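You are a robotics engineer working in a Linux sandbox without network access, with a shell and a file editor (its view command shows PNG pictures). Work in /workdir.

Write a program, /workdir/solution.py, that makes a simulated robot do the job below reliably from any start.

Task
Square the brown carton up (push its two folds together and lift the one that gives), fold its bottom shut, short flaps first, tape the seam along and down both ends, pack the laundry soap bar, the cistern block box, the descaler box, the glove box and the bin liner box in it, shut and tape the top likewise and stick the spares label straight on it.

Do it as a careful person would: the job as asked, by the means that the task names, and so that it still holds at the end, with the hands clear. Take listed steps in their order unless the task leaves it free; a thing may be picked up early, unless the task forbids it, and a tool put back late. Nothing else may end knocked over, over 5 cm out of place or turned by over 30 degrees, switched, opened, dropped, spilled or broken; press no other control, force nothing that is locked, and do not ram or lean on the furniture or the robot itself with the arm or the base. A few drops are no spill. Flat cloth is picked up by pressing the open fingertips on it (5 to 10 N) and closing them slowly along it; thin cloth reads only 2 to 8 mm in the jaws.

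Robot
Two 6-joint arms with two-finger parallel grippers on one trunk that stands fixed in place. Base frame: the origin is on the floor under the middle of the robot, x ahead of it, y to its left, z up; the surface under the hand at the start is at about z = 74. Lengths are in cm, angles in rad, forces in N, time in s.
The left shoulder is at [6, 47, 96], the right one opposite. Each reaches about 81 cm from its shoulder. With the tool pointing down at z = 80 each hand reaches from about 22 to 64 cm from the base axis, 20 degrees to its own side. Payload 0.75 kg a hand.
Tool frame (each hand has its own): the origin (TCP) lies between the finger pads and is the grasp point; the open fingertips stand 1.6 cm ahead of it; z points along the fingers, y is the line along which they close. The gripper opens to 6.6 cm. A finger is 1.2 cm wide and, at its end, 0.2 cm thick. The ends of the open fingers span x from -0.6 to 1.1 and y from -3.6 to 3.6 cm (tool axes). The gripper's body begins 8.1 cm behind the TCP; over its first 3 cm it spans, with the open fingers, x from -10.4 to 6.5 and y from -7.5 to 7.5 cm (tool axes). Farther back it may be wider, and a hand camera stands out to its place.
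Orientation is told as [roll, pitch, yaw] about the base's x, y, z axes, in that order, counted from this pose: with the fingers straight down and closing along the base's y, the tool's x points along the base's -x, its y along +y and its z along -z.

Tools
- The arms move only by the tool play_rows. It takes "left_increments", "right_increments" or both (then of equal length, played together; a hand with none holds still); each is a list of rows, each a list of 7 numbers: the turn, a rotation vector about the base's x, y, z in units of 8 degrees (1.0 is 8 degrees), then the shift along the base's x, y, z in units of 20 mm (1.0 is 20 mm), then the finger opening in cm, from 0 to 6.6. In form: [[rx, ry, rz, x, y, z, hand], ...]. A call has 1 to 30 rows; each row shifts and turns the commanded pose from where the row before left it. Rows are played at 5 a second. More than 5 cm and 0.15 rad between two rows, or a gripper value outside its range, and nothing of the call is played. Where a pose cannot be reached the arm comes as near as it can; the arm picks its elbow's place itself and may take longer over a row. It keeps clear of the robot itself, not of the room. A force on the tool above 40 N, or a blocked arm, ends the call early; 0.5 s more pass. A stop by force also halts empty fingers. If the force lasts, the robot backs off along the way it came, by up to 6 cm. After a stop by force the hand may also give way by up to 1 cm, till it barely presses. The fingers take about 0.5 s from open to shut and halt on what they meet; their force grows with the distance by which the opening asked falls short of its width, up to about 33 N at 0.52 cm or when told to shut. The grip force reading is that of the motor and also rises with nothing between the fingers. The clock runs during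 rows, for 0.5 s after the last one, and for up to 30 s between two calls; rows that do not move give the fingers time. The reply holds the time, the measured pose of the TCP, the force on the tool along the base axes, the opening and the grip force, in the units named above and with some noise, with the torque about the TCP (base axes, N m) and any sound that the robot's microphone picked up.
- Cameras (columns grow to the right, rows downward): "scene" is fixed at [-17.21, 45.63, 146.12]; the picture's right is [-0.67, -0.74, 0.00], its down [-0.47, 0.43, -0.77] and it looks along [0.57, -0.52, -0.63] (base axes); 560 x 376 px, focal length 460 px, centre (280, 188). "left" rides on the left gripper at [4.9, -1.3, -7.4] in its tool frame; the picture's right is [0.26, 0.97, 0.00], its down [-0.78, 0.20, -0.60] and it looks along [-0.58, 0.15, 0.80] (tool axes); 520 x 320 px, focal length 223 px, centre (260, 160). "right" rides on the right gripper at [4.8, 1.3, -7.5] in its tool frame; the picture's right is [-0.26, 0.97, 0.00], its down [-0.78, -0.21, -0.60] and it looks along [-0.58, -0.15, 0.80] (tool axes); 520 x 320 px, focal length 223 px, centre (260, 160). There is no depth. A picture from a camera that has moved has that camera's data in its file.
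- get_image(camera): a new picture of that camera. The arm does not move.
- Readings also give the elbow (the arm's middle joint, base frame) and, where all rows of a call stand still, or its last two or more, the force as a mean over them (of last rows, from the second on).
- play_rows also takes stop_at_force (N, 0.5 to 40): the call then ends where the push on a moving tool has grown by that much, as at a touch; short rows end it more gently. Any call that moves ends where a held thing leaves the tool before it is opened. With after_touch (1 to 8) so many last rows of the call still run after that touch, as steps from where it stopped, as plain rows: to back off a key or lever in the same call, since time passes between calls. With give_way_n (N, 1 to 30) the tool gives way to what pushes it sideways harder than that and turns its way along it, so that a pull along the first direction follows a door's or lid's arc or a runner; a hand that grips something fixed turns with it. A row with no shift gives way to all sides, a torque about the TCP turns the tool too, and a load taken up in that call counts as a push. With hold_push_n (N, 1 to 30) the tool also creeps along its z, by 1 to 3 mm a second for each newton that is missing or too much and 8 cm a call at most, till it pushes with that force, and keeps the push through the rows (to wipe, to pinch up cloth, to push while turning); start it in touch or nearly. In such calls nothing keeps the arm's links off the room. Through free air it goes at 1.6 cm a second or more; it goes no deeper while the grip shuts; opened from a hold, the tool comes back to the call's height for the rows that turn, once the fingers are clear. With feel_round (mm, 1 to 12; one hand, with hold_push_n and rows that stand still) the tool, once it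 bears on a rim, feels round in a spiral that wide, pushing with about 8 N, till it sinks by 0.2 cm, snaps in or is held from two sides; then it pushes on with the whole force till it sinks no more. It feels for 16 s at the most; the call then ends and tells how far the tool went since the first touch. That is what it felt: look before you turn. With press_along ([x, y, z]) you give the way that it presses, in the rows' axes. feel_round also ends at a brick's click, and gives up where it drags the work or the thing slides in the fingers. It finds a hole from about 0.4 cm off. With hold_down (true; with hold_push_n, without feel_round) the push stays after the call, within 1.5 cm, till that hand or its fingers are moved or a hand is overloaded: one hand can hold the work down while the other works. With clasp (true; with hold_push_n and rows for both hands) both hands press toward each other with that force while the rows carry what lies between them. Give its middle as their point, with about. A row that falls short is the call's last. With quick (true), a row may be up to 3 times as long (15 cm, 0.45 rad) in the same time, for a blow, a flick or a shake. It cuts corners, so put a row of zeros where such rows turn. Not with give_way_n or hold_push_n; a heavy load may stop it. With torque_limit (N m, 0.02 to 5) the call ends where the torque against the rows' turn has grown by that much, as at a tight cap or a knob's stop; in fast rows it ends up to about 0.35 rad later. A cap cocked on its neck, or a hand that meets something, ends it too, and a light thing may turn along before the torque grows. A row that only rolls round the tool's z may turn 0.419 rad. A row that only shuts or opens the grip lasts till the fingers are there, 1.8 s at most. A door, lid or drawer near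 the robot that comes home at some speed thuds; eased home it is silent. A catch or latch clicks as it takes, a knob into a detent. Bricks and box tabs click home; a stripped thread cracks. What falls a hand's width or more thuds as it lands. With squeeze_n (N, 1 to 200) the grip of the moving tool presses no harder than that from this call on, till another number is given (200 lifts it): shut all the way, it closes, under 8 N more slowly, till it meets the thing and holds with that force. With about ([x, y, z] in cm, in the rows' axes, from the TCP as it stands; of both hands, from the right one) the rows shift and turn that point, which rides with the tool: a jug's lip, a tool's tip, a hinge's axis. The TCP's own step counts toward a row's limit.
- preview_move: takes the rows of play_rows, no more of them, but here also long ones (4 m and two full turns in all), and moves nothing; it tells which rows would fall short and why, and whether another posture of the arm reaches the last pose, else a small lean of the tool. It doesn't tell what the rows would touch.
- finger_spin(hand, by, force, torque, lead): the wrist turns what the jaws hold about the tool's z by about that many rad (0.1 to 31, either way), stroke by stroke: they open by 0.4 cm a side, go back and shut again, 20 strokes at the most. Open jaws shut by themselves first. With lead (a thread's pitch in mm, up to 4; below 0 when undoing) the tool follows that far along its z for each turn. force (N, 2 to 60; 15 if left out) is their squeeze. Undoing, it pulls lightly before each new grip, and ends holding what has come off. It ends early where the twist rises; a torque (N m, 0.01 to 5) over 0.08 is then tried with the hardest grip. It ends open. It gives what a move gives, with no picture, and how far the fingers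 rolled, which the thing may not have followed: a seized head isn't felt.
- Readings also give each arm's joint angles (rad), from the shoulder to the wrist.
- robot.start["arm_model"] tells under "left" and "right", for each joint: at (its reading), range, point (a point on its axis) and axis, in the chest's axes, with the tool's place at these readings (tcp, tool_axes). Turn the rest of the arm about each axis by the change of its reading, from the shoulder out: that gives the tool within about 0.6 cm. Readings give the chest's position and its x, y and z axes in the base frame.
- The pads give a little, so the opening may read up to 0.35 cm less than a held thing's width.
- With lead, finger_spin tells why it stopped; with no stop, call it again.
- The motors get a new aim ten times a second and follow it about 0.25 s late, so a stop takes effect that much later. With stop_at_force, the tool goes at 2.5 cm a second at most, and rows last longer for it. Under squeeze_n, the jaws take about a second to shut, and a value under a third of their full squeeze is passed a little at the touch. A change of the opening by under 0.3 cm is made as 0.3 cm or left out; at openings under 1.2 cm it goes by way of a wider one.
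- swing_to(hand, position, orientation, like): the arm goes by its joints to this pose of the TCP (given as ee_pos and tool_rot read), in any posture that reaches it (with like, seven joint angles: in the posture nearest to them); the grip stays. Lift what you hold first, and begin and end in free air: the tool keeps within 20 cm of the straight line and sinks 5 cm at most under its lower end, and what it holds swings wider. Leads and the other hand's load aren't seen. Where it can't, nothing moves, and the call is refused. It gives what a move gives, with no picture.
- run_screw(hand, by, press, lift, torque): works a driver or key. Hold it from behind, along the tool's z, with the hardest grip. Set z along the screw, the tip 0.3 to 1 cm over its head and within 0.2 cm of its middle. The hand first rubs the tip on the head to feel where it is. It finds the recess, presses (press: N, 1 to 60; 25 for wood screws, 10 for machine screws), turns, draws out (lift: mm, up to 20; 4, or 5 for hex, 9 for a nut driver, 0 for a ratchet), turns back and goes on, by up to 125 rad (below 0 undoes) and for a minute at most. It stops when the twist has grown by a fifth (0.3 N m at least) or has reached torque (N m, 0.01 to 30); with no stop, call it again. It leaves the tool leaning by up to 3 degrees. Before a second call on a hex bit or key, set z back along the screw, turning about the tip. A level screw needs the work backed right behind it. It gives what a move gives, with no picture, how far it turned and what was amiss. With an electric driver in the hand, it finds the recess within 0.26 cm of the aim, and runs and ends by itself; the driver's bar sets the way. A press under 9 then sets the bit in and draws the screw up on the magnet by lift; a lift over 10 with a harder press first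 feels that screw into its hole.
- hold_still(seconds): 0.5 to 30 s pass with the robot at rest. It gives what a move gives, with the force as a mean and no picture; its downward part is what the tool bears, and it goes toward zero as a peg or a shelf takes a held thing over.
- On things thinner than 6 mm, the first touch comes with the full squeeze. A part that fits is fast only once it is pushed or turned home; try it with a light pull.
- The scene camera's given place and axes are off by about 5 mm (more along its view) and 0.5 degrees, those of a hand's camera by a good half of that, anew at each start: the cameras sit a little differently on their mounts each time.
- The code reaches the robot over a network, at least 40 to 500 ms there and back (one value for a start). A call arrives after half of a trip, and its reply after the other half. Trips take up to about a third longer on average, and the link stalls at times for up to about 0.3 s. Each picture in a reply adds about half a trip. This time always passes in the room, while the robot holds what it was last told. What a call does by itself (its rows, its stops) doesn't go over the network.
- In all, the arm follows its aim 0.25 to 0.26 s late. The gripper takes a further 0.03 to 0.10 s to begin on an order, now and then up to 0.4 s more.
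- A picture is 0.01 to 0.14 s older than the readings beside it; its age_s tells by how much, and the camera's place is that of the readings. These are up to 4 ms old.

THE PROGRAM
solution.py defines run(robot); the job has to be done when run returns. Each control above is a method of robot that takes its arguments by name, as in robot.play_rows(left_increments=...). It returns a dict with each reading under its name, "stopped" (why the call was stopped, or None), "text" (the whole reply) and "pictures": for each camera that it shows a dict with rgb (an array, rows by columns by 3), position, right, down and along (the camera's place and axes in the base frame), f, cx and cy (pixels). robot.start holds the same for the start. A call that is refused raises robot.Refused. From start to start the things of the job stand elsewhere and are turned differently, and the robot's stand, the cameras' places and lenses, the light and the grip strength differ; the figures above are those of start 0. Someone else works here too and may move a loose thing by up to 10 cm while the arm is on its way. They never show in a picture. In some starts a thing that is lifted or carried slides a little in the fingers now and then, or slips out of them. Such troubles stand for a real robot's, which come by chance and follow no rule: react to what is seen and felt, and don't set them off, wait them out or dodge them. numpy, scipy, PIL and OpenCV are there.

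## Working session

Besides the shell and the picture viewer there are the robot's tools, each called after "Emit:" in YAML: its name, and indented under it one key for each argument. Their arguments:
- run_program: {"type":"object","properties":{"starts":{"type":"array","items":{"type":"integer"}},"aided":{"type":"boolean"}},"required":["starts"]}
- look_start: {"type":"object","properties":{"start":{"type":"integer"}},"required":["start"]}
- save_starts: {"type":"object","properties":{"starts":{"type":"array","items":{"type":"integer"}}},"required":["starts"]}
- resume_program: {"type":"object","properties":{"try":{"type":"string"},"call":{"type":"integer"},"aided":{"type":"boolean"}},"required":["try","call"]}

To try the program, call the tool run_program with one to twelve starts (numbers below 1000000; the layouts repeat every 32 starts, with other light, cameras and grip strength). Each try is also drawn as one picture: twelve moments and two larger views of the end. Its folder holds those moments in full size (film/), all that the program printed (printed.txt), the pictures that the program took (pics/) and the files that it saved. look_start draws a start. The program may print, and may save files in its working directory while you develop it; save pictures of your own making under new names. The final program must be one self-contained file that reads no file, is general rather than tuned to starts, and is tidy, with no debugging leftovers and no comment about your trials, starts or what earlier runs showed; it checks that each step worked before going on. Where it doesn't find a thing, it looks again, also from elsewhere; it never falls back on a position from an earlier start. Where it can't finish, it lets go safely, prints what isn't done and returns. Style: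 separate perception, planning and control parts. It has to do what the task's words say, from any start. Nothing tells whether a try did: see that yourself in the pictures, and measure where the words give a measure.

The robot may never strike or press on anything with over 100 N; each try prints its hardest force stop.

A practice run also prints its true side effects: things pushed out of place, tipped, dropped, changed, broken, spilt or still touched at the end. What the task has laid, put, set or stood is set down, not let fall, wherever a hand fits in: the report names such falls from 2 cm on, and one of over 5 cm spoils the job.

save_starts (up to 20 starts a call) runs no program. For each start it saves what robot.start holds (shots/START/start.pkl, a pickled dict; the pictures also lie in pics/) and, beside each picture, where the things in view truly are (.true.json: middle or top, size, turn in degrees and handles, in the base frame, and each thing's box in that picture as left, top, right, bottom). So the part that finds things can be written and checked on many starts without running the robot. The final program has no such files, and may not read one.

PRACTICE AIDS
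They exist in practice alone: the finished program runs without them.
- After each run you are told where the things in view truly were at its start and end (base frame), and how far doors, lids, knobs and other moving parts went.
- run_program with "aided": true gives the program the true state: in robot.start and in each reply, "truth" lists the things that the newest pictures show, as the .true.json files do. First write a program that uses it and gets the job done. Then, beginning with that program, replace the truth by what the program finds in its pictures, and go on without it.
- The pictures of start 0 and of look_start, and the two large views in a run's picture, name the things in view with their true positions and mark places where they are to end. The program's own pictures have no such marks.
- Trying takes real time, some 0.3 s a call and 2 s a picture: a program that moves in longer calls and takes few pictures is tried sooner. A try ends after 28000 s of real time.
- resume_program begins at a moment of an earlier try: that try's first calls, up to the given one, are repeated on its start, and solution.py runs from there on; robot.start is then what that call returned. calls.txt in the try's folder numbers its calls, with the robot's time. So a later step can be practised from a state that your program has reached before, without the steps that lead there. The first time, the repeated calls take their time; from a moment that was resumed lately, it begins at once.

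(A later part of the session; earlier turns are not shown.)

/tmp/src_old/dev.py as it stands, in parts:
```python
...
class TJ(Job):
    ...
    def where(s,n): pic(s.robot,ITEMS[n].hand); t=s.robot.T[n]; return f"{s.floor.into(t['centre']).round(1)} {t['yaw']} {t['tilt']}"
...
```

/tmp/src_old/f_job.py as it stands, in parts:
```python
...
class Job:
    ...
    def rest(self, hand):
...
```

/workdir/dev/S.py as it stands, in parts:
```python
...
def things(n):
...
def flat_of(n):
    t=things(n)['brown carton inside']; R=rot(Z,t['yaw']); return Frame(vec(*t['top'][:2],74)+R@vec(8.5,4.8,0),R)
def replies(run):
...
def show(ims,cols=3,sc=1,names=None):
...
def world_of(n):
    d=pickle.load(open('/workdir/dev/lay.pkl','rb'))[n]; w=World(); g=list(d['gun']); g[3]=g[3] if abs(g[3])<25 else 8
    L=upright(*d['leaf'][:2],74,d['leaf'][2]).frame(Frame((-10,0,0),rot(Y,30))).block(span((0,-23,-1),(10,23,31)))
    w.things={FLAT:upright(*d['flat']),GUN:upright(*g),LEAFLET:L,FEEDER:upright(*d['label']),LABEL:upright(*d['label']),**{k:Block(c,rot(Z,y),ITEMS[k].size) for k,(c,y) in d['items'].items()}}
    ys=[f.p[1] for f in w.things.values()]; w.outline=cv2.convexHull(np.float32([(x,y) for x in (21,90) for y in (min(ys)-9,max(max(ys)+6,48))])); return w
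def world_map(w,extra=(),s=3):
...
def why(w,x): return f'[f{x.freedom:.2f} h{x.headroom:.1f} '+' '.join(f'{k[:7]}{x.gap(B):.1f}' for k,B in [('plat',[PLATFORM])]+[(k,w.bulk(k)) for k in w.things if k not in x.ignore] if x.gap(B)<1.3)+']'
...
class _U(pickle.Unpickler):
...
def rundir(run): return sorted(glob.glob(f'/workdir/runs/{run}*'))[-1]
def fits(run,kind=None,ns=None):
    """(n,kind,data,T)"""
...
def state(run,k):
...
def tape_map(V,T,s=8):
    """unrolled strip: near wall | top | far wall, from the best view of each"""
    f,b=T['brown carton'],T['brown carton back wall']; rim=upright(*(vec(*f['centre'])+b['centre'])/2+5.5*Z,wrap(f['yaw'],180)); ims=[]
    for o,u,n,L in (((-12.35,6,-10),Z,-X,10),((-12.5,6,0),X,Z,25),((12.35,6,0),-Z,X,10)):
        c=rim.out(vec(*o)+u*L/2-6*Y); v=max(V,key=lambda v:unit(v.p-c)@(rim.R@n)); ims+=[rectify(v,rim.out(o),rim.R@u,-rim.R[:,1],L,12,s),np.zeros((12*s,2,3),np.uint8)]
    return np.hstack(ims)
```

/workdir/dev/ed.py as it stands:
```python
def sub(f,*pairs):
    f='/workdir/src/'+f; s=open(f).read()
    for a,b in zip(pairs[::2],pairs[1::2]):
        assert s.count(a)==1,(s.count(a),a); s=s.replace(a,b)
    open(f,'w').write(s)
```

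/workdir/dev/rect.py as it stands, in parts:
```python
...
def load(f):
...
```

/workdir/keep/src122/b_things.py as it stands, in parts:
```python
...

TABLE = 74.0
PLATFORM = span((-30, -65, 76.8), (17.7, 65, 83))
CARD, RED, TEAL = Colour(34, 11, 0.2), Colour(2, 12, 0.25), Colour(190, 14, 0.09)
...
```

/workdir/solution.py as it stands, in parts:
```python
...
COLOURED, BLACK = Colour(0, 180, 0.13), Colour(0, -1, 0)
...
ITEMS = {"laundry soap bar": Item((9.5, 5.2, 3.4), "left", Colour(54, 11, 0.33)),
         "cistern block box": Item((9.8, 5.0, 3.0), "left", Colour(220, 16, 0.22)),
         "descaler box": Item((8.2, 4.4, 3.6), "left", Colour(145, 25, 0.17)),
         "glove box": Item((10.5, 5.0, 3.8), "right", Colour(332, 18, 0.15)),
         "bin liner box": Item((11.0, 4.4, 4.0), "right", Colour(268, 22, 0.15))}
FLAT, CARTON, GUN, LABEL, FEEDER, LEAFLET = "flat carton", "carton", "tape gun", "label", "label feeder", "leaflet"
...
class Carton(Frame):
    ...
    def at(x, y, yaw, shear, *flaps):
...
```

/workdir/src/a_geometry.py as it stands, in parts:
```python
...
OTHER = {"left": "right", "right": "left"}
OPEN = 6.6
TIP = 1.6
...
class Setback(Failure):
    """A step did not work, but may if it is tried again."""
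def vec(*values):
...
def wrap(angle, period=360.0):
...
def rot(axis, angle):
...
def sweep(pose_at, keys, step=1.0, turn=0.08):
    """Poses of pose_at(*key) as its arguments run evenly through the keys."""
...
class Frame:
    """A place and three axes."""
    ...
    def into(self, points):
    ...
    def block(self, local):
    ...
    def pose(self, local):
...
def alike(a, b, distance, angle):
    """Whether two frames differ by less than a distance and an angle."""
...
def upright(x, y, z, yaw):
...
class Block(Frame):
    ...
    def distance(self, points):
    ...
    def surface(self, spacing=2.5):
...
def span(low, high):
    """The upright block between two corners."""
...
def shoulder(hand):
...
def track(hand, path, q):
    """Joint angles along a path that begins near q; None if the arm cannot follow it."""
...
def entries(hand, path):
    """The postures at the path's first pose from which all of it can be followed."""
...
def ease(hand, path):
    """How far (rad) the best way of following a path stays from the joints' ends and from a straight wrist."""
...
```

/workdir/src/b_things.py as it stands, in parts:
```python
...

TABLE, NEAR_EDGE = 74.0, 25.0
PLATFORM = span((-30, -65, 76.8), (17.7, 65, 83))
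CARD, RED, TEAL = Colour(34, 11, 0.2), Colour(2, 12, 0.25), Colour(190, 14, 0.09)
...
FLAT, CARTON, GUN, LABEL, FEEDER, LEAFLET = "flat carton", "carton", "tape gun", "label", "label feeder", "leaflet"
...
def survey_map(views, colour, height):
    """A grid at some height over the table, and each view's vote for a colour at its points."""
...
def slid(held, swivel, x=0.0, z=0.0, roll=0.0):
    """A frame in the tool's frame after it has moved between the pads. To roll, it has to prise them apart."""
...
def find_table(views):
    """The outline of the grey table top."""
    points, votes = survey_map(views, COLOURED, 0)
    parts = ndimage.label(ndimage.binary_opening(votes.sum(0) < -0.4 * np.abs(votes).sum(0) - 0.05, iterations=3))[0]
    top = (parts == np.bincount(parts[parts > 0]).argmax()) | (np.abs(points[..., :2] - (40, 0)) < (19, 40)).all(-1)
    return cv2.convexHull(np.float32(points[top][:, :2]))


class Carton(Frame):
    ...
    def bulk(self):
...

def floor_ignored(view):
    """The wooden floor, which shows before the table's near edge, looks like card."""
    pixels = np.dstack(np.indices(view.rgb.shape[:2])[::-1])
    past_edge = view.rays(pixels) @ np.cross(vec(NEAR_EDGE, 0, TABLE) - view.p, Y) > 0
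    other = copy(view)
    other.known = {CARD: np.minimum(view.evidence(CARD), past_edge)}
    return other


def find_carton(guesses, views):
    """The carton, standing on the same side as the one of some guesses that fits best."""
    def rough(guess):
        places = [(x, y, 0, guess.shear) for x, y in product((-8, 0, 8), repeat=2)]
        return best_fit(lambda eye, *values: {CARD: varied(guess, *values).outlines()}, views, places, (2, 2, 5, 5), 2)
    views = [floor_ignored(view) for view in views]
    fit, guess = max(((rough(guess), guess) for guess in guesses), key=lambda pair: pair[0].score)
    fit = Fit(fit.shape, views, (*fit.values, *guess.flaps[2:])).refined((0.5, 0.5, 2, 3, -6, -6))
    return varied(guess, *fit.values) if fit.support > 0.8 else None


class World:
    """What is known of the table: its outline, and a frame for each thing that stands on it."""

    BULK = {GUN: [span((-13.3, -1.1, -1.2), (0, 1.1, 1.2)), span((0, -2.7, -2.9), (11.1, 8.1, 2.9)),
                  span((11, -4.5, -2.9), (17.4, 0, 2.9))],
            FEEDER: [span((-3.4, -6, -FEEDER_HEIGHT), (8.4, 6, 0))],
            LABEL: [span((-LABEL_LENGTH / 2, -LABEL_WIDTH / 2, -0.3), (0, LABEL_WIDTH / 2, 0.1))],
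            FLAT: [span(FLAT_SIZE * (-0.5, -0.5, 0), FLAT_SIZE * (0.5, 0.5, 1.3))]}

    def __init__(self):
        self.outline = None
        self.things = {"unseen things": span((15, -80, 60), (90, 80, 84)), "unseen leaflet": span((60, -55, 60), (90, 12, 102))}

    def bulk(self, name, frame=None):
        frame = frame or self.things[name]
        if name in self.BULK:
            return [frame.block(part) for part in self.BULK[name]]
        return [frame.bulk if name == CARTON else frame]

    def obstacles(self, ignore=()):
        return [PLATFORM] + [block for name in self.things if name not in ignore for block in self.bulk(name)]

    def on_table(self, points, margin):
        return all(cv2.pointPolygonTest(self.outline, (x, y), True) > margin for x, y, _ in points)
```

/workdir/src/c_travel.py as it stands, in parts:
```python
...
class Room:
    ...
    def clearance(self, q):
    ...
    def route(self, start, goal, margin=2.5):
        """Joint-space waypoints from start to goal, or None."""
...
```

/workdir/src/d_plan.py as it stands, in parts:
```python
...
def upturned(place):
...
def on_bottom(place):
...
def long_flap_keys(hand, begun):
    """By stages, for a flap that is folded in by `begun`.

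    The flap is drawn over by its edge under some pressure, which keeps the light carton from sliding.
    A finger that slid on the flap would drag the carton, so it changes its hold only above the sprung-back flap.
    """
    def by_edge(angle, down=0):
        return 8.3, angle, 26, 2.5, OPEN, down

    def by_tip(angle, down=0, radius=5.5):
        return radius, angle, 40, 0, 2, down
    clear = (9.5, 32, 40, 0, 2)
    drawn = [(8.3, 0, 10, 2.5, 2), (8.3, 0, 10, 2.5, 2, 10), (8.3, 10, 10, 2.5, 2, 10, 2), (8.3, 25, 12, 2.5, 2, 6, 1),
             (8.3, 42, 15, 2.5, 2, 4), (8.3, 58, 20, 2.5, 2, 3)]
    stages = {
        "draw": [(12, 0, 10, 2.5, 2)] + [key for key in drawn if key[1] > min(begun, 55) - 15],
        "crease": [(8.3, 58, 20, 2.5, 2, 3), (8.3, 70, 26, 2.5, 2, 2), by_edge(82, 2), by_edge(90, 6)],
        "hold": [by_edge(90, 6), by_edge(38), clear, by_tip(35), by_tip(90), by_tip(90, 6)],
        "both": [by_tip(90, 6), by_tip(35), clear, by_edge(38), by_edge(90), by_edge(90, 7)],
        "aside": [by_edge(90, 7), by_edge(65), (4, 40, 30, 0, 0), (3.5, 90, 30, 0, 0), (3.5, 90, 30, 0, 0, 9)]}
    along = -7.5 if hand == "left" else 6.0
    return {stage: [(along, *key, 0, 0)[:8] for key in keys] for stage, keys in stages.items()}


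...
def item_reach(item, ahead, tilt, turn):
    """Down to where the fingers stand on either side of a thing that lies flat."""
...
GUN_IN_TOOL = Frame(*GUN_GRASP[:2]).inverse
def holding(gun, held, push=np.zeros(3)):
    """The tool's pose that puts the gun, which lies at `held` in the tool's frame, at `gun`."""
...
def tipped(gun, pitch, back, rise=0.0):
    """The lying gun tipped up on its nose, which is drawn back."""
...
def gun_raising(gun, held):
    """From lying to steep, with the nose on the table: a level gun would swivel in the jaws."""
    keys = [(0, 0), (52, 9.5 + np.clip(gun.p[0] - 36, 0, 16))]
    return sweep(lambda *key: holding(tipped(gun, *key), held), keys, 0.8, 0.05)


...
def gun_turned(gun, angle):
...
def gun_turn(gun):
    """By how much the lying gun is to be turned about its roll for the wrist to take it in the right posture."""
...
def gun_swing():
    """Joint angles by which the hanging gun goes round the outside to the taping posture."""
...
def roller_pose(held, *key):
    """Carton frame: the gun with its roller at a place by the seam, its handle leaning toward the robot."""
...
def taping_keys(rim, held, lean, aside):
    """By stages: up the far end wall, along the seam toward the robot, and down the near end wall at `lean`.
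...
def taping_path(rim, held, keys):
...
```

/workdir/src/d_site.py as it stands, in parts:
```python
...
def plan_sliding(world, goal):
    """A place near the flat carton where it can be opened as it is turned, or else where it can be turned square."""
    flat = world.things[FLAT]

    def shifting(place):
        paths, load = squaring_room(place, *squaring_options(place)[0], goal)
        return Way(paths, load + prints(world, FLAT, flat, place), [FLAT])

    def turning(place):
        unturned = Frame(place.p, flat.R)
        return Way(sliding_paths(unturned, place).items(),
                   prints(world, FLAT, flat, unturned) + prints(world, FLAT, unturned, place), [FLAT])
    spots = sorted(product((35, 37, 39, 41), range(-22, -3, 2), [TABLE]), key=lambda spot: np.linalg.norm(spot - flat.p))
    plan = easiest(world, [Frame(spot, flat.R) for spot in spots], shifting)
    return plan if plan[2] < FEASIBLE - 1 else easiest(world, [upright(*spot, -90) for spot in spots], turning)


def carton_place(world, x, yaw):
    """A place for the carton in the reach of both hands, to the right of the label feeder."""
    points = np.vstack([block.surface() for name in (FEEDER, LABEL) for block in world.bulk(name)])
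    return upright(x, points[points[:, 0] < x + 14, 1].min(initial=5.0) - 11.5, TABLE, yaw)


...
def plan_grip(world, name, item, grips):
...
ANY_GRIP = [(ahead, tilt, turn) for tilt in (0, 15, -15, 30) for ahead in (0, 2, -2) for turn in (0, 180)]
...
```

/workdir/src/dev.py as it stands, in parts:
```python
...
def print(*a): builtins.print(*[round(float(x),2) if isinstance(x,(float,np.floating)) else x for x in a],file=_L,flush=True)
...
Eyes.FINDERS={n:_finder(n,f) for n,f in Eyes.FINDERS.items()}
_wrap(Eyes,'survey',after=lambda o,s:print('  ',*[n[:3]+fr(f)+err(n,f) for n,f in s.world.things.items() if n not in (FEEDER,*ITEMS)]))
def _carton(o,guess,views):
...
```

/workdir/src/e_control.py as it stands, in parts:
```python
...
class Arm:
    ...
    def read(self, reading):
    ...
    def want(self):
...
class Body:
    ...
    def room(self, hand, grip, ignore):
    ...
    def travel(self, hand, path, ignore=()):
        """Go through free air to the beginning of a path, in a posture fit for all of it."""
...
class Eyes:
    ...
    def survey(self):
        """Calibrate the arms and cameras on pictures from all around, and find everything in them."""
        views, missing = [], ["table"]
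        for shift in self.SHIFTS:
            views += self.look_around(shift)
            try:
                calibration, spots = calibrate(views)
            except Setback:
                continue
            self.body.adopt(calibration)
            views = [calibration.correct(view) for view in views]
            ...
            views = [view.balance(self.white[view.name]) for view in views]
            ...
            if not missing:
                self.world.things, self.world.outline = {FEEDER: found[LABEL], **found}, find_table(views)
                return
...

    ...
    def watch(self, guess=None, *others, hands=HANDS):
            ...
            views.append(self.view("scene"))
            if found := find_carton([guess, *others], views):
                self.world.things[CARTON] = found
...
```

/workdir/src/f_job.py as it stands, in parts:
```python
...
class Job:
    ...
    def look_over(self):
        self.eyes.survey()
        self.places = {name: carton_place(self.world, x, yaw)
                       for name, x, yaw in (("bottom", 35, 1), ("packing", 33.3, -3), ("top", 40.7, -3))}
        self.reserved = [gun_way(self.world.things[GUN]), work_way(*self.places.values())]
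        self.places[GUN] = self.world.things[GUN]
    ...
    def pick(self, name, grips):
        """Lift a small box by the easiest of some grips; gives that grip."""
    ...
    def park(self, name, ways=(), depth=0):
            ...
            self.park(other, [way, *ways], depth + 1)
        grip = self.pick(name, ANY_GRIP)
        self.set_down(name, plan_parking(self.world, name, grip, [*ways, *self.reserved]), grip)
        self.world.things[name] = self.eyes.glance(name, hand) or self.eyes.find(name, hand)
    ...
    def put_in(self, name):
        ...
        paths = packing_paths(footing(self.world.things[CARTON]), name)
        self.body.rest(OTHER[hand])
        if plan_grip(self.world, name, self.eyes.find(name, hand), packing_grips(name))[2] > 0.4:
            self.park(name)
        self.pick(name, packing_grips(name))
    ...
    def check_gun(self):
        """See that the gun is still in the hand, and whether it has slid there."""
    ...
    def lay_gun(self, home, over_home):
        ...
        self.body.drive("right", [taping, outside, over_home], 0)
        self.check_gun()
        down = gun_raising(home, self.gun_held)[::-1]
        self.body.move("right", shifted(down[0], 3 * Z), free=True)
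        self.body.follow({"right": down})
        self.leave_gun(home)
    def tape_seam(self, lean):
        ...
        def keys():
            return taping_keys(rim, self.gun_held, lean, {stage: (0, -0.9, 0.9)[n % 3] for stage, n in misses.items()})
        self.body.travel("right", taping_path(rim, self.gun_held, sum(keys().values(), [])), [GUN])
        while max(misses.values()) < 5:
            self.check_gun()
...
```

```bash
cd /workdir; export OMP_NUM_THREADS=1; cat > /tmp/b.py <<'E'
exec(open('/workdir/dev/S.py').read())
def far(h,p): return np.linalg.norm(p.p-20*p.R[:,2]-shoulder(h))
for n in (0,4,5,9,11,13,16,18,22,31):
    g=world_of(n).things[GUN]; t=gun_turn(g); g=gun_turned(g,t); P=gun_raising(g,GUN_IN_TOOL); q0=[q for q in entries('right',P) if q[5]>0][0]; q=track('right',P,q0)[-1]
    o=[]
    for extra in (0,4,8):
        best=0
        for pitch in range(52,90,2):
            P=sweep(lambda *key: holding(tipped(g, *key), GUN_IN_TOOL), [(0,0),(pitch,extra+9.5+np.clip(g.p[0]-36,0,16))], 0.8, 0.05)
            if ease('right',P)>0.04: best=pitch; pp=P[-1].p
        o.append((best,pp.round(0).tolist()))
    print(n,g.p[:2].round(),round(g.yaw),t,q,o)
print(gun_swing())
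for nm,c,lean in (('top',on_bottom(upright(40.7,-6.5,74,-3)),62),('top',on_bottom(upright(40.7,-10,74,-3)),62),('bot',upturned(upright(35,-6.5,74,1)),78)):
  for sw in (0,-12):
    h=slid(GUN_IN_TOOL,sw); K=sum(taping_keys(c.rim,h,lean,{}).values(),[]); P=taping_path(c.rim,h,K)
    print(nm,sw,round(ease('right',P),2),vec(*[far('right',c.rim.pose(roller_pose(h,*k))) for k in K[:16]]).round(1))
E
python3 /tmp/b.py | sed 's/np.float64//g'; python3 - <<'E'
import glob,pickle
for d in sorted(glob.glob('/workdir/runs/12[237]_*')):
    f=open(d+'/replies.pkl','rb'); G=[]
    try:
        while 1:
            r=pickle.load(f)
            if 2.1<r.get('right_opening',0)<2.3 and r['right_grip_force']>15: G.append(r['right_grip_force'])
    except EOFError: pass
    print(d[-2:],G and sorted(G)[len(G)//2],end='; ')
E
```

```text
0 [ 45. -54.] 15 15 [-0.16  0.32  1.82 -0.25  1.6   2.79] [(70, [40.0, -55.0, 93.0]), (74, [37.0, -56.0, 93.0]), (78, [34.0, -56.0, 93.0])]
4 [ 48. -58.] 8 0 [-0.26  0.35  1.77 -0.24  1.62  2.8 ] [(68, [39.0, -59.0, 92.0]), (72, [36.0, -59.0, 93.0]), (78, [34.0, -60.0, 93.0])]
5 [ 48. -47.] 23 25 [-0.03  0.32  1.83 -0.25  1.6   2.79] [(70, [40.0, -51.0, 93.0]), (74, [38.0, -52.0, 93.0]), (80, [36.0, -52.0, 93.0])]
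9 [ 41. -56.] 11 11 [-0.21  0.33  1.8  -0.24  1.61  2.81] [(70, [40.0, -57.0, 93.0]), (74, [37.0, -57.0, 93.0]), (78, [34.0, -58.0, 93.0])]
11 [ 35. -53.] 20 19 [-0.07  0.26  1.91 -0.25  1.57  2.8 ] [(72, [39.0, -52.0, 93.0]), (76, [36.0, -53.0, 93.0]), (82, [34.0, -53.0, 93.0])]
13 [ 57. -53.] 15 35 [-0.16  0.48  1.56 -0.25  1.7   2.77] [(64, [43.0, -56.0, 92.0]), (68, [41.0, -57.0, 92.0]), (72, [38.0, -58.0, 93.0])]
16 [ 54. -63.] 4 0 [-0.37  0.44  1.63 -0.26  1.67  2.76] [(66, [40.0, -64.0, 92.0]), (70, [37.0, -64.0, 93.0]), (74, [34.0, -64.0, 93.0])]
18 [ 47. -51.] 20 19 [-0.1   0.32  1.82 -0.27  1.59  2.76] [(70, [40.0, -53.0, 93.0]), (74, [37.0, -54.0, 93.0]), (80, [36.0, -55.0, 93.0])]
22 [ 42. -47.] 27 27 [ 0.04  0.3   1.85 -0.25  1.59  2.79] [(70, [40.0, -48.0, 93.0]), (76, [38.0, -49.0, 93.0]), (80, [36.0, -50.0, 93.0])]
31 [ 36. -65.] 9 0 [-0.4   0.4   1.69 -0.33  1.62  2.66] [(70, [39.0, -65.0, 93.0]), (74, [37.0, -65.0, 93.0]), (78, [34.0, -66.0, 93.0])]
[array([ 0.18, -0.14,  2.18, -1.41,  1.88,  2.06]), array([ 0.18, -0.14,  2.18, -1.21, -0.96,  0.99])]
top 0 0.36 [55.7 56.2 55.3 55.3 55.2 55.2 55.4 55.9 55.9 55.9 56.4 55.2 54.7 53.2 48.1 48.1]
top -12 0.37 [57.1 57.6 56.5 56.5 56.6 56.6 56.9 57.6 57.6 57.6 58.2 57.1 56.5 55.5 48.1 48.1]
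top 0 0.33 [54.5 55.  54.1 54.1 54.  54.  54.2 54.7 54.7 54.7 55.2 54.  53.4 51.9 46.6 46.6]
top -12 0.33 [55.8 56.3 55.2 55.2 55.3 55.3 55.6 56.3 56.4 56.4 57.  55.9 55.2 54.2 46.6 46.6]
bot 0 0.25 [54.5 53.8 52.5 52.5 52.3 52.3 52.8 53.7 53.8 53.8 54.6 53.6 52.9 51.8 47.7 47.7]
bot -12 0.25 [56.6 55.8 54.5 54.5 54.5 54.5 55.  56.1 56.2 56.2 57.1 56.2 55.4 54.7 47.7 47.7]Traceback (most recent call last):
  File "<stdin>", line 3, in <module>
FileNotFoundError: [Errno 2] No such file or directory: '/workdir/runs/122_start42/replies.pkl'
```

```bash
cd /workdir; export OMP_NUM_THREADS=1; cat > /tmp/b.py <<'E'
exec(open('/workdir/dev/S.py').read())
ims=[];N=[]
for d in sorted(glob.glob('runs/12[37]_*')):
    n,k,(V,o),T=next(fits(d[5:],'flat carton'))
    P,votes=survey_map(V,COLOURED,0); s=votes.sum(0)/(np.abs(votes).sum(0)+.05)
    parts = ndimage.label(ndimage.binary_opening(votes.sum(0) < -0.4 * np.abs(votes).sum(0) - 0.05, iterations=3))[0]
    top = (parts == np.bincount(parts[parts > 0]).argmax()); H=cv2.convexHull(np.float32(P[top][:,:2]))
    im=np.dstack([np.uint8(127-127*s)]*3); cv2.polylines(im,[np.int32((H[:,:,::-1]-(-84,12))*2)],True,(255,0,0))
    e=next(x for x in np.arange(12,40,.5) if cv2.pointPolygonTest(H,(x,-8),False)>0)
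    ims.append(im[::-1,::-1]); N.append(f'{int(d[-2:])%32} {e}')
show(ims,4,1,N)
E
python3 /tmp/b.py
```

```text
(no output)
```

View /workdir/v/a.png

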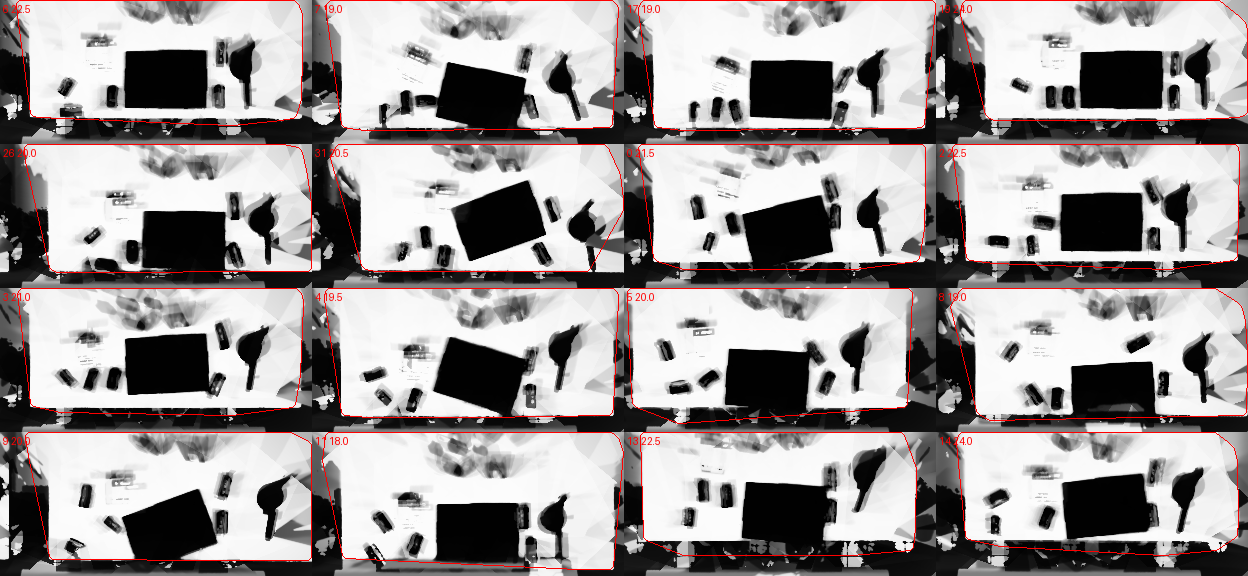

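```bash
cd /workdir; export OMP_NUM_THREADS=1; cat > /tmp/e.py <<'E'
from ed import sub
sub('b_things.py','''    """The outline of the grey table top."""
    points, votes = survey_map(views, COLOURED, 0)
    parts = ndimage.label(ndimage.binary_opening(votes.sum(0) < -0.4 * np.abs(votes).sum(0) - 0.05, iterations=3))[0]
    top = (parts == np.bincount(parts[parts > 0]).argmax()) | (np.abs(points[..., :2] - (40, 0)) < (19, 40)).all(-1)
    return cv2.convexHull(np.float32(top[:, :2]))
'''.replace('top[:, :2]','points[top][:, :2]'),'''    """The space over the grey table top."""
    points, votes = survey_map(views, COLOURED, 0)
    grey = points[votes.sum(0) < -0.7 * np.abs(votes).sum(0) - 0.05]

    def edge(inward, low, high):
        """How sharply the grey begins along a direction, and where."""
        counts, places = np.histogram(grey @ inward, np.arange(low, high, 0.5) + 0.25)
        return max(zip(np.convolve(counts, (1, 1, 1, -1, -1, -1), "valid"), places[3:]))
    R = max((rot(Z, yaw) for yaw in np.linspace(-4, 4, 33)), key=lambda R: edge(R @ X, 14, 36))
    near, right, left = edge(R @ X, 14, 36)[1], edge(R @ Y, -90, -58)[1], -edge(-R @ Y, -78, -44)[1]
    return Frame(TABLE * Z, R).block(span((near, right, -50), (100, left, 50)))
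''','TABLE, NEAR_EDGE = 74.0, 25.0\n','TABLE = 74.0\n',
'def floor_ignored(view):','def floor_ignored(view, near_edge):','vec(NEAR_EDGE, 0, TABLE)','vec(near_edge + 1, 0, TABLE)',
'    views = [floor_ignored(view) for view in views]\n','',
'''"""What is known of the table: its outline, and a frame for each thing that stands on it."""''','''"""What is known of the table, and a frame for each thing that stands on it."""''',
'self.outline = None','self.table = None',
'''        return all(cv2.pointPolygonTest(self.outline, (x, y), True) > margin for x, y, _ in points)
''','''        return self.table.distance(points).max() < -margin

    @property
    def near_edge(self):
        return self.table.out(-self.table.size / 2 * X)[0]
''')
sub('e_control.py','self.world.things, self.world.outline =','self.world.things, self.world.table =',
'find_carton([guess, *others], views):','find_carton([guess, *others], [floor_ignored(view, self.world.near_edge) for view in views]):')
sub('d_site.py','''def carton_place(world, x, yaw):
    """A place for the carton in the reach of both hands, to the right of the label feeder."""
    points = np.vstack([block.surface() for name in (FEEDER, LABEL) for block in world.bulk(name)])
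    return upright(x, points[points[:, 0] < x + 14, 1].min(initial=5.0) - 11.5, TABLE, yaw)
''','''def carton_places(world):
    """Where the carton is worked on: in the reach of both hands and to the right of the label feeder.

    Where it would overhang the table, it stands farther out and nearer to the arm that has to stretch most.
    """
    feeder = np.vstack([block.surface() for name in (FEEDER, LABEL) for block in world.bulk(name)])
    out = np.clip(world.near_edge - 24.5, 0, 4.5)
    wanted = {"bottom": (35 + out, -6.5 - 1.2 * out, 1), "packing": (33.3 + 0.7 * out, -6.5 + 0.5 * out, -3), "top": (40.7, -6.5, -3)}
    return {name: upright(x, (feeder[feeder[:, 0] < x + 14, 1] - 11.5).min(initial=y), TABLE, yaw)
            for name, (x, y, yaw) in wanted.items()}
''')
sub('f_job.py','''        self.places = {name: carton_place(self.world, x, yaw)
                       for name, x, yaw in (("bottom", 35, 1), ("packing", 33.3, -3), ("top", 40.7, -3))}
''','''        self.places = carton_places(self.world)
''')
sub('d_plan.py','(52, 9.5 + np.clip(gun.p[0] - 36, 0, 16))','(65, 12 + np.clip(gun.p[0] - 36, 0, 20))')
E
PYTHONPATH=dev python3 /tmp/e.py; sed -i 's/^View.__getstate__=.*/&\nView.__copy__=lambda v:(o:=object.__new__(View),o.__dict__.update(v.__dict__))[0]/' src/dev.py
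sed -i "s/^_wrap(Eyes,'survey',after=lambda o,s:print('  ',/&'edge',round(s.world.near_edge,1),/" src/dev.py
cat > /tmp/b.py <<'E'
exec(open('/workdir/dev/S.py').read())
ims=[];N=[]
for d in sorted(glob.glob('runs/12[37]_*')):
    n,k,(V,o),T=next(fits(d[5:],'flat carton'))
    P,votes=survey_map(V,COLOURED,0); s=votes.sum(0)/(np.abs(votes).sum(0)+.05)
    w=World(); w.table=find_table(V); H=cv2.convexHull(np.float32(w.table.surface(500)[:,:2]))
    im=np.dstack([np.uint8(127-127*s)]*3); cv2.polylines(im,[np.int32((H[:,:,::-1]-(-84,12))*2)],True,(255,0,0))
    ims.append(im[::-1,::-1]); N.append(f'{int(d[-2:])%32} {w.near_edge:.1f}')
show(ims,4,1,N); print(N)
E
python3 /tmp/b.py
```

```text
['6 24.8', '7 20.2', '17 19.8', '19 24.8', '26 20.2', '31 20.5', '0 24.8', '2 25.2', '3 23.8', '4 19.8', '5 23.8', '8 20.5', '9 19.7', '11 21.5', '13 29.2', '14 29.7']
```

View /workdir/v/a.png

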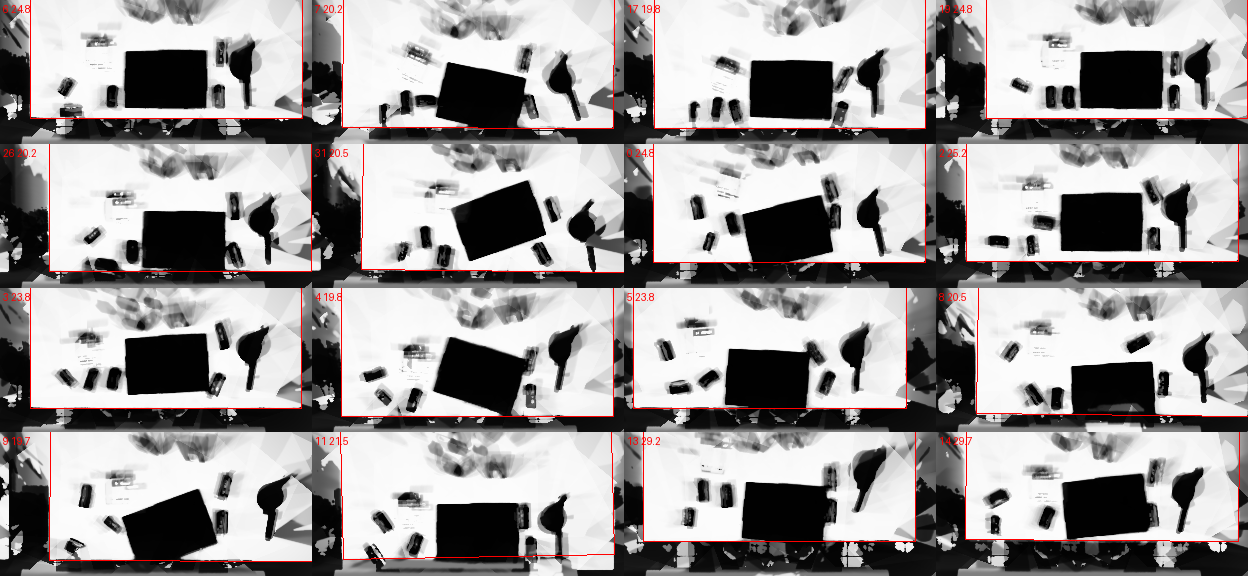

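```bash
cd /workdir; export OMP_NUM_THREADS=1; cat > /tmp/e.py <<'E'
from ed import sub
sub('b_things.py','''        """How sharply the grey begins along a direction, and where."""
        counts, places = np.histogram(grey @ inward, np.arange(low, high, 0.5) + 0.25)
        return max(zip(np.convolve(counts, (1, 1, 1, -1, -1, -1), "valid"), places[3:]))
    R = max((rot(Z, yaw) for yaw in np.linspace(-4, 4, 33)), key=lambda R: edge(R @ X, 14, 36))
    near, right, left = edge(R @ X, 14, 36)[1], edge(R @ Y, -90, -58)[1], -edge(-R @ Y, -78, -44)[1]
    return Frame(TABLE * Z, R).block(span((near, right, -50), (100, left, 50)))
''','''        counts, places = np.histogram(grey @ inward, np.arange(low, high, 0.5) + 0.25)
        return places[np.convolve(counts, (1, 1, 1, -1, -1, -1), "valid").argmax() + 3]
    return span((edge(X, 14, 38), edge(Y, -90, -58), 0), (100, -edge(-Y, -78, -44), 2 * TABLE))
''','return self.table.out(-self.table.size / 2 * X)[0]','return self.table.p[0] - self.table.size[0] / 2')
E
PYTHONPATH=dev python3 /tmp/e.py
cat > /tmp/b.py <<'E'
exec(open('/workdir/dev/S.py').read())
def w(p): return p.p-20*p.R[:,2]-shoulder('right')
for x,y in ((35,-6.5),(38,-8),(38,-10),(39.5,-9),(39.5,-12),(39.5,-14)):
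 for yaw in (-5,1,7):
    c=upturned(upright(x,y,74,yaw)); h=GUN_IN_TOOL; P=taping_path(c.rim,h,sum(taping_keys(c.rim,h,78,{}).values(),[])); W=np.array([w(p) for p in P]); d=np.linalg.norm(W,axis=1)
    Q=[np.array(track('right',P,q)) for q in entries('right',P) if q[4]<0]
    print(x,y,yaw,round(ease('right',P),2),d.max().round(1),d.min().round(1),W[d.argmin()].round(1),Q and (Q[0].min(0),Q[0].max(0)))
E
python3 /tmp/b.py | sed 's/array//g'
```

```text
35 -6.5 -5 0.23 53.4 26.1 [-7.9 24.8  1.3] (([ 0.42, -0.34,  1.18, -1.87, -1.16, -2.23]), ([ 2.03,  0.5 ,  2.45,  1.13, -0.23,  1.67]))
35 -6.5 1 0.25 54.6 22.0 [-6.1 21.1  1.3] (([ 0.45, -0.38,  1.09, -1.88, -1.18, -2.18]), ([ 2.04,  0.55,  2.6 ,  1.05, -0.25,  1.7 ]))
35 -6.5 7 0.26 55.1 18.0 [-3.8 17.5  1.3] (([ 0.48, -0.45,  1.05, -1.9 , -1.2 , -2.14]), ([ 2.03,  0.58,  2.74,  0.96, -0.34,  1.72]))
38 -8 -5 0.29 55.4 23.9 [-4.9 23.3  1.3] (([ 0.37, -0.35,  1.03, -1.89, -1.16, -2.18]), ([ 1.95,  0.59,  2.53,  1.06, -0.29,  1.71]))
38 -8 1 0.33 56.5 19.8 [-3.1 19.6  1.3] (([ 0.4 , -0.4 ,  0.93, -1.9 , -1.18, -2.13]), ([ 1.94,  0.64,  2.67,  0.96, -0.33,  1.73]))
38 -8 7 0.2 57.0 16.1 [-1.9 15.9  1.4] (([ 0.43, -0.52,  0.89, -1.92, -1.23, -2.07]), ([ 1.9 ,  0.67,  2.8 ,  0.84, -0.44,  1.76]))
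38 -10 -5 0.29 54.8 21.9 [-4.9 21.3  1.3] (([ 0.34, -0.42,  1.08, -1.87, -1.19, -2.2 ]), ([ 1.98,  0.56,  2.6 ,  1.09, -0.29,  1.68]))
38 -10 1 0.26 55.9 17.9 [-3.1 17.6  1.3] (([ 0.36, -0.47,  0.99, -1.88, -1.21, -2.17]), ([ 1.98,  0.61,  2.74,  1.01, -0.33,  1.7 ]))
38 -10 7 0.13 56.3 14.1 [-1.6 13.9  1.4] (([ 0.39, -0.6 ,  0.96, -1.9 , -1.27, -2.16]), ([ 1.95,  0.63,  2.87,  0.93, -0.45,  1.73]))
39.5 -9 -5 0.32 56.4 22.6 [-3.4 22.3  1.3] (([ 0.34, -0.37,  0.95, -1.9 , -1.16, -2.16]), ([ 1.9 ,  0.63,  2.57,  1.02, -0.32,  1.72]))
39.5 -9 1 0.29 57.5 18.7 [-1.6 18.6  1.3] (([ 0.37, -0.42,  0.84, -1.91, -1.19, -2.1 ]), ([ 1.89,  0.69,  2.71,  0.91, -0.38,  1.77]))
39.5 -9 7 0.16 57.9 14.9 [-1.6 14.7  1.5] (([ 0.4 , -0.58,  0.8 , -1.93, -1.27, -2.02]), ([ 1.83,  0.72,  2.84,  0.77, -0.5 ,  1.79]))
39.5 -12 -5 0.32 55.5 19.7 [-3.4 19.3  1.3] (([ 0.29, -0.47,  1.02, -1.87, -1.21, -2.2 ]), ([ 1.95,  0.59,  2.68,  1.07, -0.33,  1.68]))
39.5 -12 1 0.19 56.5 15.7 [-1.6 15.6  1.3] (([ 0.32, -0.53,  0.93, -1.88, -1.24, -2.19]), ([ 1.94,  0.64,  2.81,  1.  , -0.39,  1.71]))
39.5 -12 7 -1.0 56.9 11.9 [-1.2 11.8  1.5] []
39.5 -14 -5 0.26 55.0 17.7 [-3.4 17.3  1.3] (([ 0.25, -0.54,  1.06, -1.86, -1.24, -2.23]), ([ 1.99,  0.57,  2.74,  1.11, -0.33,  1.66]))
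39.5 -14 1 0.12 56.0 13.7 [-1.6 13.6  1.3] (([ 0.28, -0.6 ,  0.98, -1.87, -1.28, -2.26]), ([ 1.99,  0.62,  2.88,  1.08, -0.39,  1.68]))
39.5 -14 7 -1.0 56.3 10.0 [-1.2  9.8  1.5] []
```

```bash
cd /workdir; export OMP_NUM_THREADS=1; cat > /tmp/e.py <<'E'
from ed import sub
sub('d_site.py','''    out = np.clip(world.near_edge - 24.5, 0, 4.5)
    wanted = {"bottom": (35 + out, -6.5 - 1.2 * out, 1), "packing": (33.3 + 0.7 * out, -6.5 + 0.5 * out, -3), "top": (40.7, -6.5, -3)}
''','''    out = np.clip((world.near_edge - 25) / 4.5, 0, 1)
    wanted = {"bottom": vec(35, -6.5, 1) + out * vec(3.5, -3, -3), "packing": vec(33.3, -6.5, -3) + out * vec(3.2, 2, 0),
              "top": vec(40.7, -6.5, -3)}
''','''    spots = sorted(product((35, 37, 39, 41), range(-22, -3, 2), [TABLE]), key=lambda spot: np.linalg.norm(spot - flat.p))
''','''    spots = sorted(product(max(35, world.near_edge + 10) + vec(0, 2, 4, 6), range(-22, -3, 2), [TABLE]),
                   key=lambda spot: np.linalg.norm(spot - flat.p))
''')
sub('d_plan.py','along = -7.5 if','along = -5.5 if')
sub('f_job.py','''            self.check_gun()
            for stage, stroke''','''            self.check_gun()
            if not alike(self.gun_held, GUN_IN_TOOL, 3, 13):
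                raise Setback("the tape gun has slid in the fingers")
            for stage, stroke''','''        self.body.travel("right", taping_path(rim, self.gun_held, sum(keys().values(), [])), [GUN])
''','''        self.body.travel("right", taping_path(rim, GUN_IN_TOOL, sum(taping_keys(rim, GUN_IN_TOOL, lean, {}).values(), [])), [GUN])
''')
E
PYTHONPATH=dev python3 /tmp/e.py
python3 - <<'E'
s=open('/workdir/dev/S.py').read()
a=s.index("w.outline=cv2"); b=s.index("; return w",a)
s=s[:a]+"w.table=span((29.5 if n in (13,14,16,18) else 24.8 if n in (0,2,3,5,6,15,19,22,23,29) else 20,min(ys)-9,0),(100,max(max(ys)+6,48),148))"+s[b:]
open('/workdir/dev/S.py','w').write(s)
E
cat runs/127_start34/log.txt | cut -c1-300; cat > /tmp/b.py <<'E'
exec(open('/workdir/dev/S.py').read())
f=open(rundir('127_start34')+'/states.pkl','rb')
try:
    while 1: n,s=pickle.load(f)
except EOFError: pass
J,T=_U(io.BytesIO(zlib.decompress(s))).load(); w=J.world; name='laundry soap bar'
print(n,{k[:6]:(v.p.round(1),round(v.yaw)) for k,v in w.things.items()})
g,way,c=plan_grip(w,name,w.things[name],ANY_GRIP); print(g,why(w,way),c)
P=item_reach(w.things[name],*g); room=J.body.room('left',OPEN,())
for q in entries('left',P): print(q,room.clearance(q),room.route(J.arm['left'].q,q))
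print(J.arm['left'].want.p,J.arm['right'].want.p,room.clearance(J.arm['left'].q))
E
python3 /tmp/b.py | sed 's/array//g'; python3 dev/q.py 127_start34 52 58 | cut -c1-100
```

```text
0 STEP 0
   lea(80.6 -11.8 0) fla(44.4 -11.1 -89)e(0.8 -0.1 1) tap(44.6 -51.4 2)e(0.8 0.1 0) lab(53.0 22.9 -1)e(1.0 -0.1 -1)
52 STEP 1
52 square_up
   f 58 flat ca (44.4 -11.4 -89) e(0.8 -0.4 1)
58 park laundry
EXC Failure('the left arm finds no way to where it has to go') [('run', 2426), ('attempt', 2273), ('g', 2362), ('square_up', 1980), ('place_flat', 1972), ('make_room', 1928), ('g', 2362), ('park', 1919), ('pick', 1897), ('approach', 1874), ('travel', 1714)]
58 {'label ': (([53. , 22.9, 81.5]), -1), 'leafle': (([ 80.6, -11.8,  84.5]), 0), 'flat c': (([ 44.4, -11.4,  74. ]), -89), 'tape g': (([ 44.6, -51.4,  76.9]), 2), 'label': (([53. , 22.9, 81.5]), -1), 'laundr': (([43.5, 18.3, 75.7]), -98), 'cister': (([34.4, 40.9, 75.5]), -91), 'descal': (([33.1, 23.7, 75.8]), 7), 'glove ': (([ 35.8, -37.8,  75.9]), 1), 'bin li': (([ 58. , -37.2,  76. ]), 26)}
(-2, 30, 180) [f0.21 h5.7 ] 0.0
[ 0.91  0.97  0.83 -0.37  1.71  2.35] -2.133098226678734 [([ 0.04, -0.39,  2.03,  0.  ,  1.5 ,  0.04]), ([ 0.91,  0.97,  0.83, -0.37,  1.71,  2.35])]
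[ 0.91  0.97  0.83  2.77 -1.71 -0.79] -2.133098226678734 [([ 0.04, -0.39,  2.03,  0.  ,  1.5 ,  0.04]), ([ 0.91,  0.97,  0.83,  2.77, -1.71, -0.79])]
[ 30.  46. 104.] [ 39.8  -10.14  88.88] 11.502021140940016
52 l[ 29.8  46.1 104. ] F[-1  0 -3] o6.6 r[ 29.9 -46.  104. ] F[ 1  1 -4] o6.6 [54.6, 23.0, 77.7]
53 l[ 29.4  45.9 103.7] F[-4  0 -4] o6.6 r[ 29.9 -46.  104. ] F[ 0  0 -3] o6.6 [54.6, 23.0, 77.7]
54 l[ 29.4  45.9 103.7] F[-3 -1 -2] o6.6 r[ 45.2 -17.3  88. ] F[-7 -4  1] o6.6 lw2 [52.0, 23.0, 81.5
55 l[ 29.4  45.9 103.7] F[-3 -1 -2] o6.6 r[ 45.2 -17.3  88. ] F[-7 -4  1] o6.6 lw2 [52.0, 23.0, 81.5
56 l[ 29.4  45.9 103.7] F[-3  0 -2] o6.6 r[ 39.9 -11.3  88.4] F[ 9 11 -2] o6.6 lw2 [52.0, 23.0, 81.5
57 l[ 29.4  45.9 103.7] F[-3  0 -2] o6.6 r[ 39.9 -11.3  88.4] F[ 9 11 -2] o6.6 lw2 [52.0, 23.0, 81.5
58 l[ 29.4  45.9 103.7] F[-3  0 -2] o6.6 r[ 39.9 -11.3  88.4] F[ 9 11 -2] o6.6 lw2 [52.0, 23.0, 81.5
```

```bash
cd /workdir; export OMP_NUM_THREADS=1; cat > /tmp/e.py <<'E'
from ed import sub
sub('f_job.py','''        grip = self.pick(name, ANY_GRIP)
''','''        self.body.rest(OTHER[hand])
        grip = self.pick(name, ANY_GRIP)
''')
E
PYTHONPATH=dev python3 /tmp/e.py; sed -n '/STEP 9/,/STEP 14/p' runs/127_start41/log.txt | cut -c1-200 | sed 's/bb90 fb90 lb90 rb90/B/'; for s in runs/12[37]_*; do grep "^   in" $s/log.txt | tail -1; done
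```

```text
381 STEP 9
381 pack laundry
   c 393 5 (32.6 -6.3 -4) sh3 [0 0 2 0] e[-0.5  0.3 -0. ] y-3.0 B lw88
   g 403 laundry e(-0.2 0.5 -2) -> e(-0.2 0.6 -4)
   in lau[ 5.7 -5.1  2.4]2
414 STEP 10
414 pack cistern
   c 426 5 (32.7 -6.4 -4) sh2 [0 0 2 0] e[-0.4  0.3 -0. ] y-3.0 B lw88
   in lau[ 5.7 -5.1  2.4]2 cis[-6.2 -5.3  2.2]1
446 STEP 11
446 pack descale
   c 458 5 (32.6 -6.5 -2) sh2 [0 0 1 1] e[-0.4  0.3 -0. ] y-2.0 B lw88
   in lau[ 5.8 -5.6  2.4]4 cis[-6.3 -5.2  2.2]1 des[6.3 0.7 2.5]-1
480 STEP 12
480 pack glove b
   c 492 5 (32.6 -6.7 -2) sh2 [0 0 2 0] e[-0.4  0.3 -0. ] y-2.0 B lw88
   in lau[ 6.  -5.5  2.4]4 cis[-6.1 -5.4  2.2]2 des[6.4 0.8 2.5]0 glo[-5.9  4.2  2.6]0
511 STEP 13
511 pack bin lin
   c 523 5 (32.9 -5.3 -4) sh2 [ 0  0  0 -1] e[-0.5  0.3 -0. ] y-4.0 B lw88
   in lau[ 6.  -5.5  2.4]4 cis[-6.1 -5.4  2.2]2 des[6.4 0.8 2.5]0 glo[-5.9  4.3  2.6]0 bin[-4.4  2.1  6.5]1
544 STEP 14
   in lau[ 6.2 -5.7  2.4]3 cis[-5.8 -5.9  2.2]0 des[6.6 0.8 2.5]1 glo[-5.6  6.   2.6]0 bin[-4.5  0.1  2.7]0
   in lau[ 6.  -5.3  2.4]2 cis[-5.8 -5.7  2.2]0 des[6.5 1.  2.5]2 glo[-5.4  5.9  2.6]0 bin[-4.2  0.1  2.7]0
   in lau[ 5.8 -5.3  2.4]6 cis[-5.9 -5.9  2.2]1 des[6.6 1.  2.5]0 glo[-5.7  6.1  2.6]0 bin[-4.6  0.1  2.7]0
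   in lau[ 6.2 -5.6  2.4]4 cis[-6.1 -5.9  2.2]0 des[6.7 0.8 2.5]1 glo[-5.8  5.9  2.6]0 bin[-4.5 -0.1  2.7]1
   in lau[ 6.  -5.5  2.4]-1 cis[-6.2 -5.7  2.2]0 des[6.2 0.8 2.5]0 glo[-5.8  6.   2.6]0 bin[-5.1 -0.2  2.7]0
   in lau[ 5.8 -5.5  2.4]0 cis[-6.2 -5.6  2.2]2 des[6.6 1.1 2.5]3 glo[-5.8  6.   2.6]0 bin[-4.6 -0.   2.7]0
   in lau[ 5.8 -5.5  2.4]3 cis[-6.4 -6.1  3.2]3t90 des[6.3 1.  2.5]1 glo[-5.9  6.   2.6]0 bin[-4.6 -0.4  2.7]1
   in lau[ 6.1 -5.8  2.4]2 cis[-5.7 -5.9  2.2]-1 des[6.8 0.8 2.5]0 glo[-6.   6.   2.6]0 bin[-4.3 -0.   2.7]1
   in lau[ 6.  -5.5  2.4]4 cis[-6.1 -5.4  2.2]2 des[6.4 0.8 2.5]0 glo[-5.9  4.3  2.6]0 bin[-4.4  2.1  6.5]1
   in lau[ 6.1 -5.4  2.4]1 cis[-6.  -5.8  2.2]0 des[6.6 0.8 2.5]1 glo[-5.4  6.   2.6]0 bin[-4.5  0.2  2.7]0
```

```bash
cd /workdir; export OMP_NUM_THREADS=1; cat > dev/it.py <<'E'
exec(open('/workdir/dev/S.py').read())
run,name=sys.argv[1],next(k for k in ITEMS if k.startswith(sys.argv[2])); R=replies(run); f=open(rundir(run)+'/states.pkl','rb'); off=int(open(rundir(run)+'/log.txt').readline().split()[0])
while 1:
    n,s=pickle.load(f)
    if n>0: break
J,_=state(run,n); a=J.arm[ITEMS[name].hand]; T={}
for n in range(int(sys.argv[3]),int(sys.argv[4])+1):
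    r=R[n-off]; a.read(r); N={t['name']:t for t in r['truth']}; T.update(N); g=T[name]; F=upright(*((vec(*T['brown carton']['centre'])+T['brown carton back wall']['centre'])/2)[:2],74,wrap(T['brown carton']['yaw'],180))
    print(n,F.p[:2].round(1),'tip',F.into(a.at.out(TIP*Z)).round(1),a.force.round(),a.opening,'in tool',a.at.into(g['centre']).round(1),'in carton',F.into(g['centre']).round(1),g['tilt'],name in N)
E
python3 dev/it.py 127_start41 glo 500 508; python3 dev/it.py 127_start41 bin 534 541; sed -n '/STEP 14/,$p' runs/127_start41/log.txt | cut -c1-160 | sed 's/bb90 fb90 lb90 rb90/B/' | head -9; grep -n "STEP 1[23]" runs/127_start43/log.txt
```

```text
500 [33. -7.] tip [ 10.  -40.7   9.9] [-6.  0.  2.] 6.59 in tool [ 0.9 -0.   9.6] in carton [  9.1 -40.7   1.9] 0 True
501 [33. -7.] tip [  9.7 -40.6   1.7] [ 0. -1.  3.] 6.59 in tool [ 0.6 -0.2  1.4] in carton [  9.1 -40.7   1.9] 0 True
502 [33. -7.] tip [  9.7 -40.6   1.7] [ 0. -1.  3.] 6.59 in tool [ 0.6 -0.2  1.4] in carton [  9.1 -40.7   1.9] 0 True
503 [33. -7.] tip [  9.6 -40.6   1.6] [ 1. -1.  5.] 4.88 in tool [ 0.5 -0.   1.3] in carton [  9.1 -40.6   1.9] 0 True
504 [33. -7.] tip [  9.8 -40.6   8.7] [ 1. -2. -6.] 4.88 in tool [ 0.6 -0.   1.3] in carton [  9.2 -40.6   9. ] 0 True
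505 [33. -7.] tip [-4.8  1.4 25.1] [-3. -6. -2.] 4.88 in tool [ 0.9 -0.   1.5] in carton [-5.7  1.3 25.2] 25 True
506 [33.4 -5.6] tip [-5.   4.3  4. ] [-0. -0. -2.] 4.88 in tool [ 0.8 -0.1  1.5] in carton [-5.8  4.1  4. ] 25 True
507 [33.4 -5.6] tip [-5.3  4.   3.5] [1. 2. 2.] 5.88 in tool [ 0.6 -0.1  2.5] in carton [-5.9  4.2  2.6] 0 True
508 [33.4 -5.6] tip [-5.  -0.4 24.8] [ 0.  2. -5.] 5.88 in tool [ 0.8 -5.1 23.7] in carton [-5.9  4.2  2.6] 0 True
534 [33.4 -5.6] tip [ 23.7 -33.5   1.7] [0. 0. 2.] 4.29 in tool [-0.5  0.2  1.3] in carton [ 24.2 -33.4   2. ] 0 True
535 [33.4 -5.6] tip [ 23.7 -33.5   8.3] [ 2. -0. -6.] 4.29 in tool [-0.5  0.2  1.7] in carton [ 24.2 -33.4   8.2] 2 True
536 [33.4 -5.6] tip [-4.9  1.6 24.7] [ 1. -0.  2.] 4.29 in tool [-0.1 -0.1  2.5] in carton [-4.7  1.9 23.9] 25 True
537 [33.4 -5.6] tip [-4.7  4.4 13.6] [ 1. -0.  2.] 4.29 in tool [-0.2 -0.   2.4] in carton [-4.5  4.8 12.8] 25 True
538 [33.4 -5.6] tip [-4.2  0.9  4.5] [ 1.  0. 20.] 4.33 in tool [-0.1 -0.2 -0.2] in carton [-4.1  0.6  6.3] 4 True
539 [33.4 -5.4] tip [-4.1  0.5  4.4] [-1. -4. 19.] 5.29 in tool [-0.1 -0.2  0.1] in carton [-4.   0.3  5.9] 21 True
540 [33.4 -5.4] tip [-4.5  4.2 13. ] [ 1.  1. -5.] 5.33 in tool [-0.2 -4.7  6.6] in carton [-4.4  2.1  6.5] 0 True
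541 [33.4 -5.4] tip [-4.4  0.9 24.9] [ 2.  3. -5.] 5.33 in tool [ 0.  -6.7 18.8] in carton [-4.4  2.1  6.5] 0 True
544 STEP 14
544 fold_short_flap top -1 130
544 carry
   c 559 5 (40.1 -6.1 -0) sh2 [ 0  0  2 -2] e[-0.4  0.2 -0. ] y-1.0 B lw88
Trying again: a short flap does not fold.
   c 580 5 (40.4 -7.6 -4) sh3 [0 0 4 1] e[-0.4  0.3 -0. ] y-4.0 B lt85 lw88
580 fold_short_flap top -1 130
Trying again: the carton's flap is not between the fingers.
   c 598 5 (40.4 -7.6 -4) sh3 [ 0  0  0 -1] e[-0.4  0.3 -0. ] y-4.0 B lt85 lw88
58:422 STEP 12
62:453 STEP 13
```

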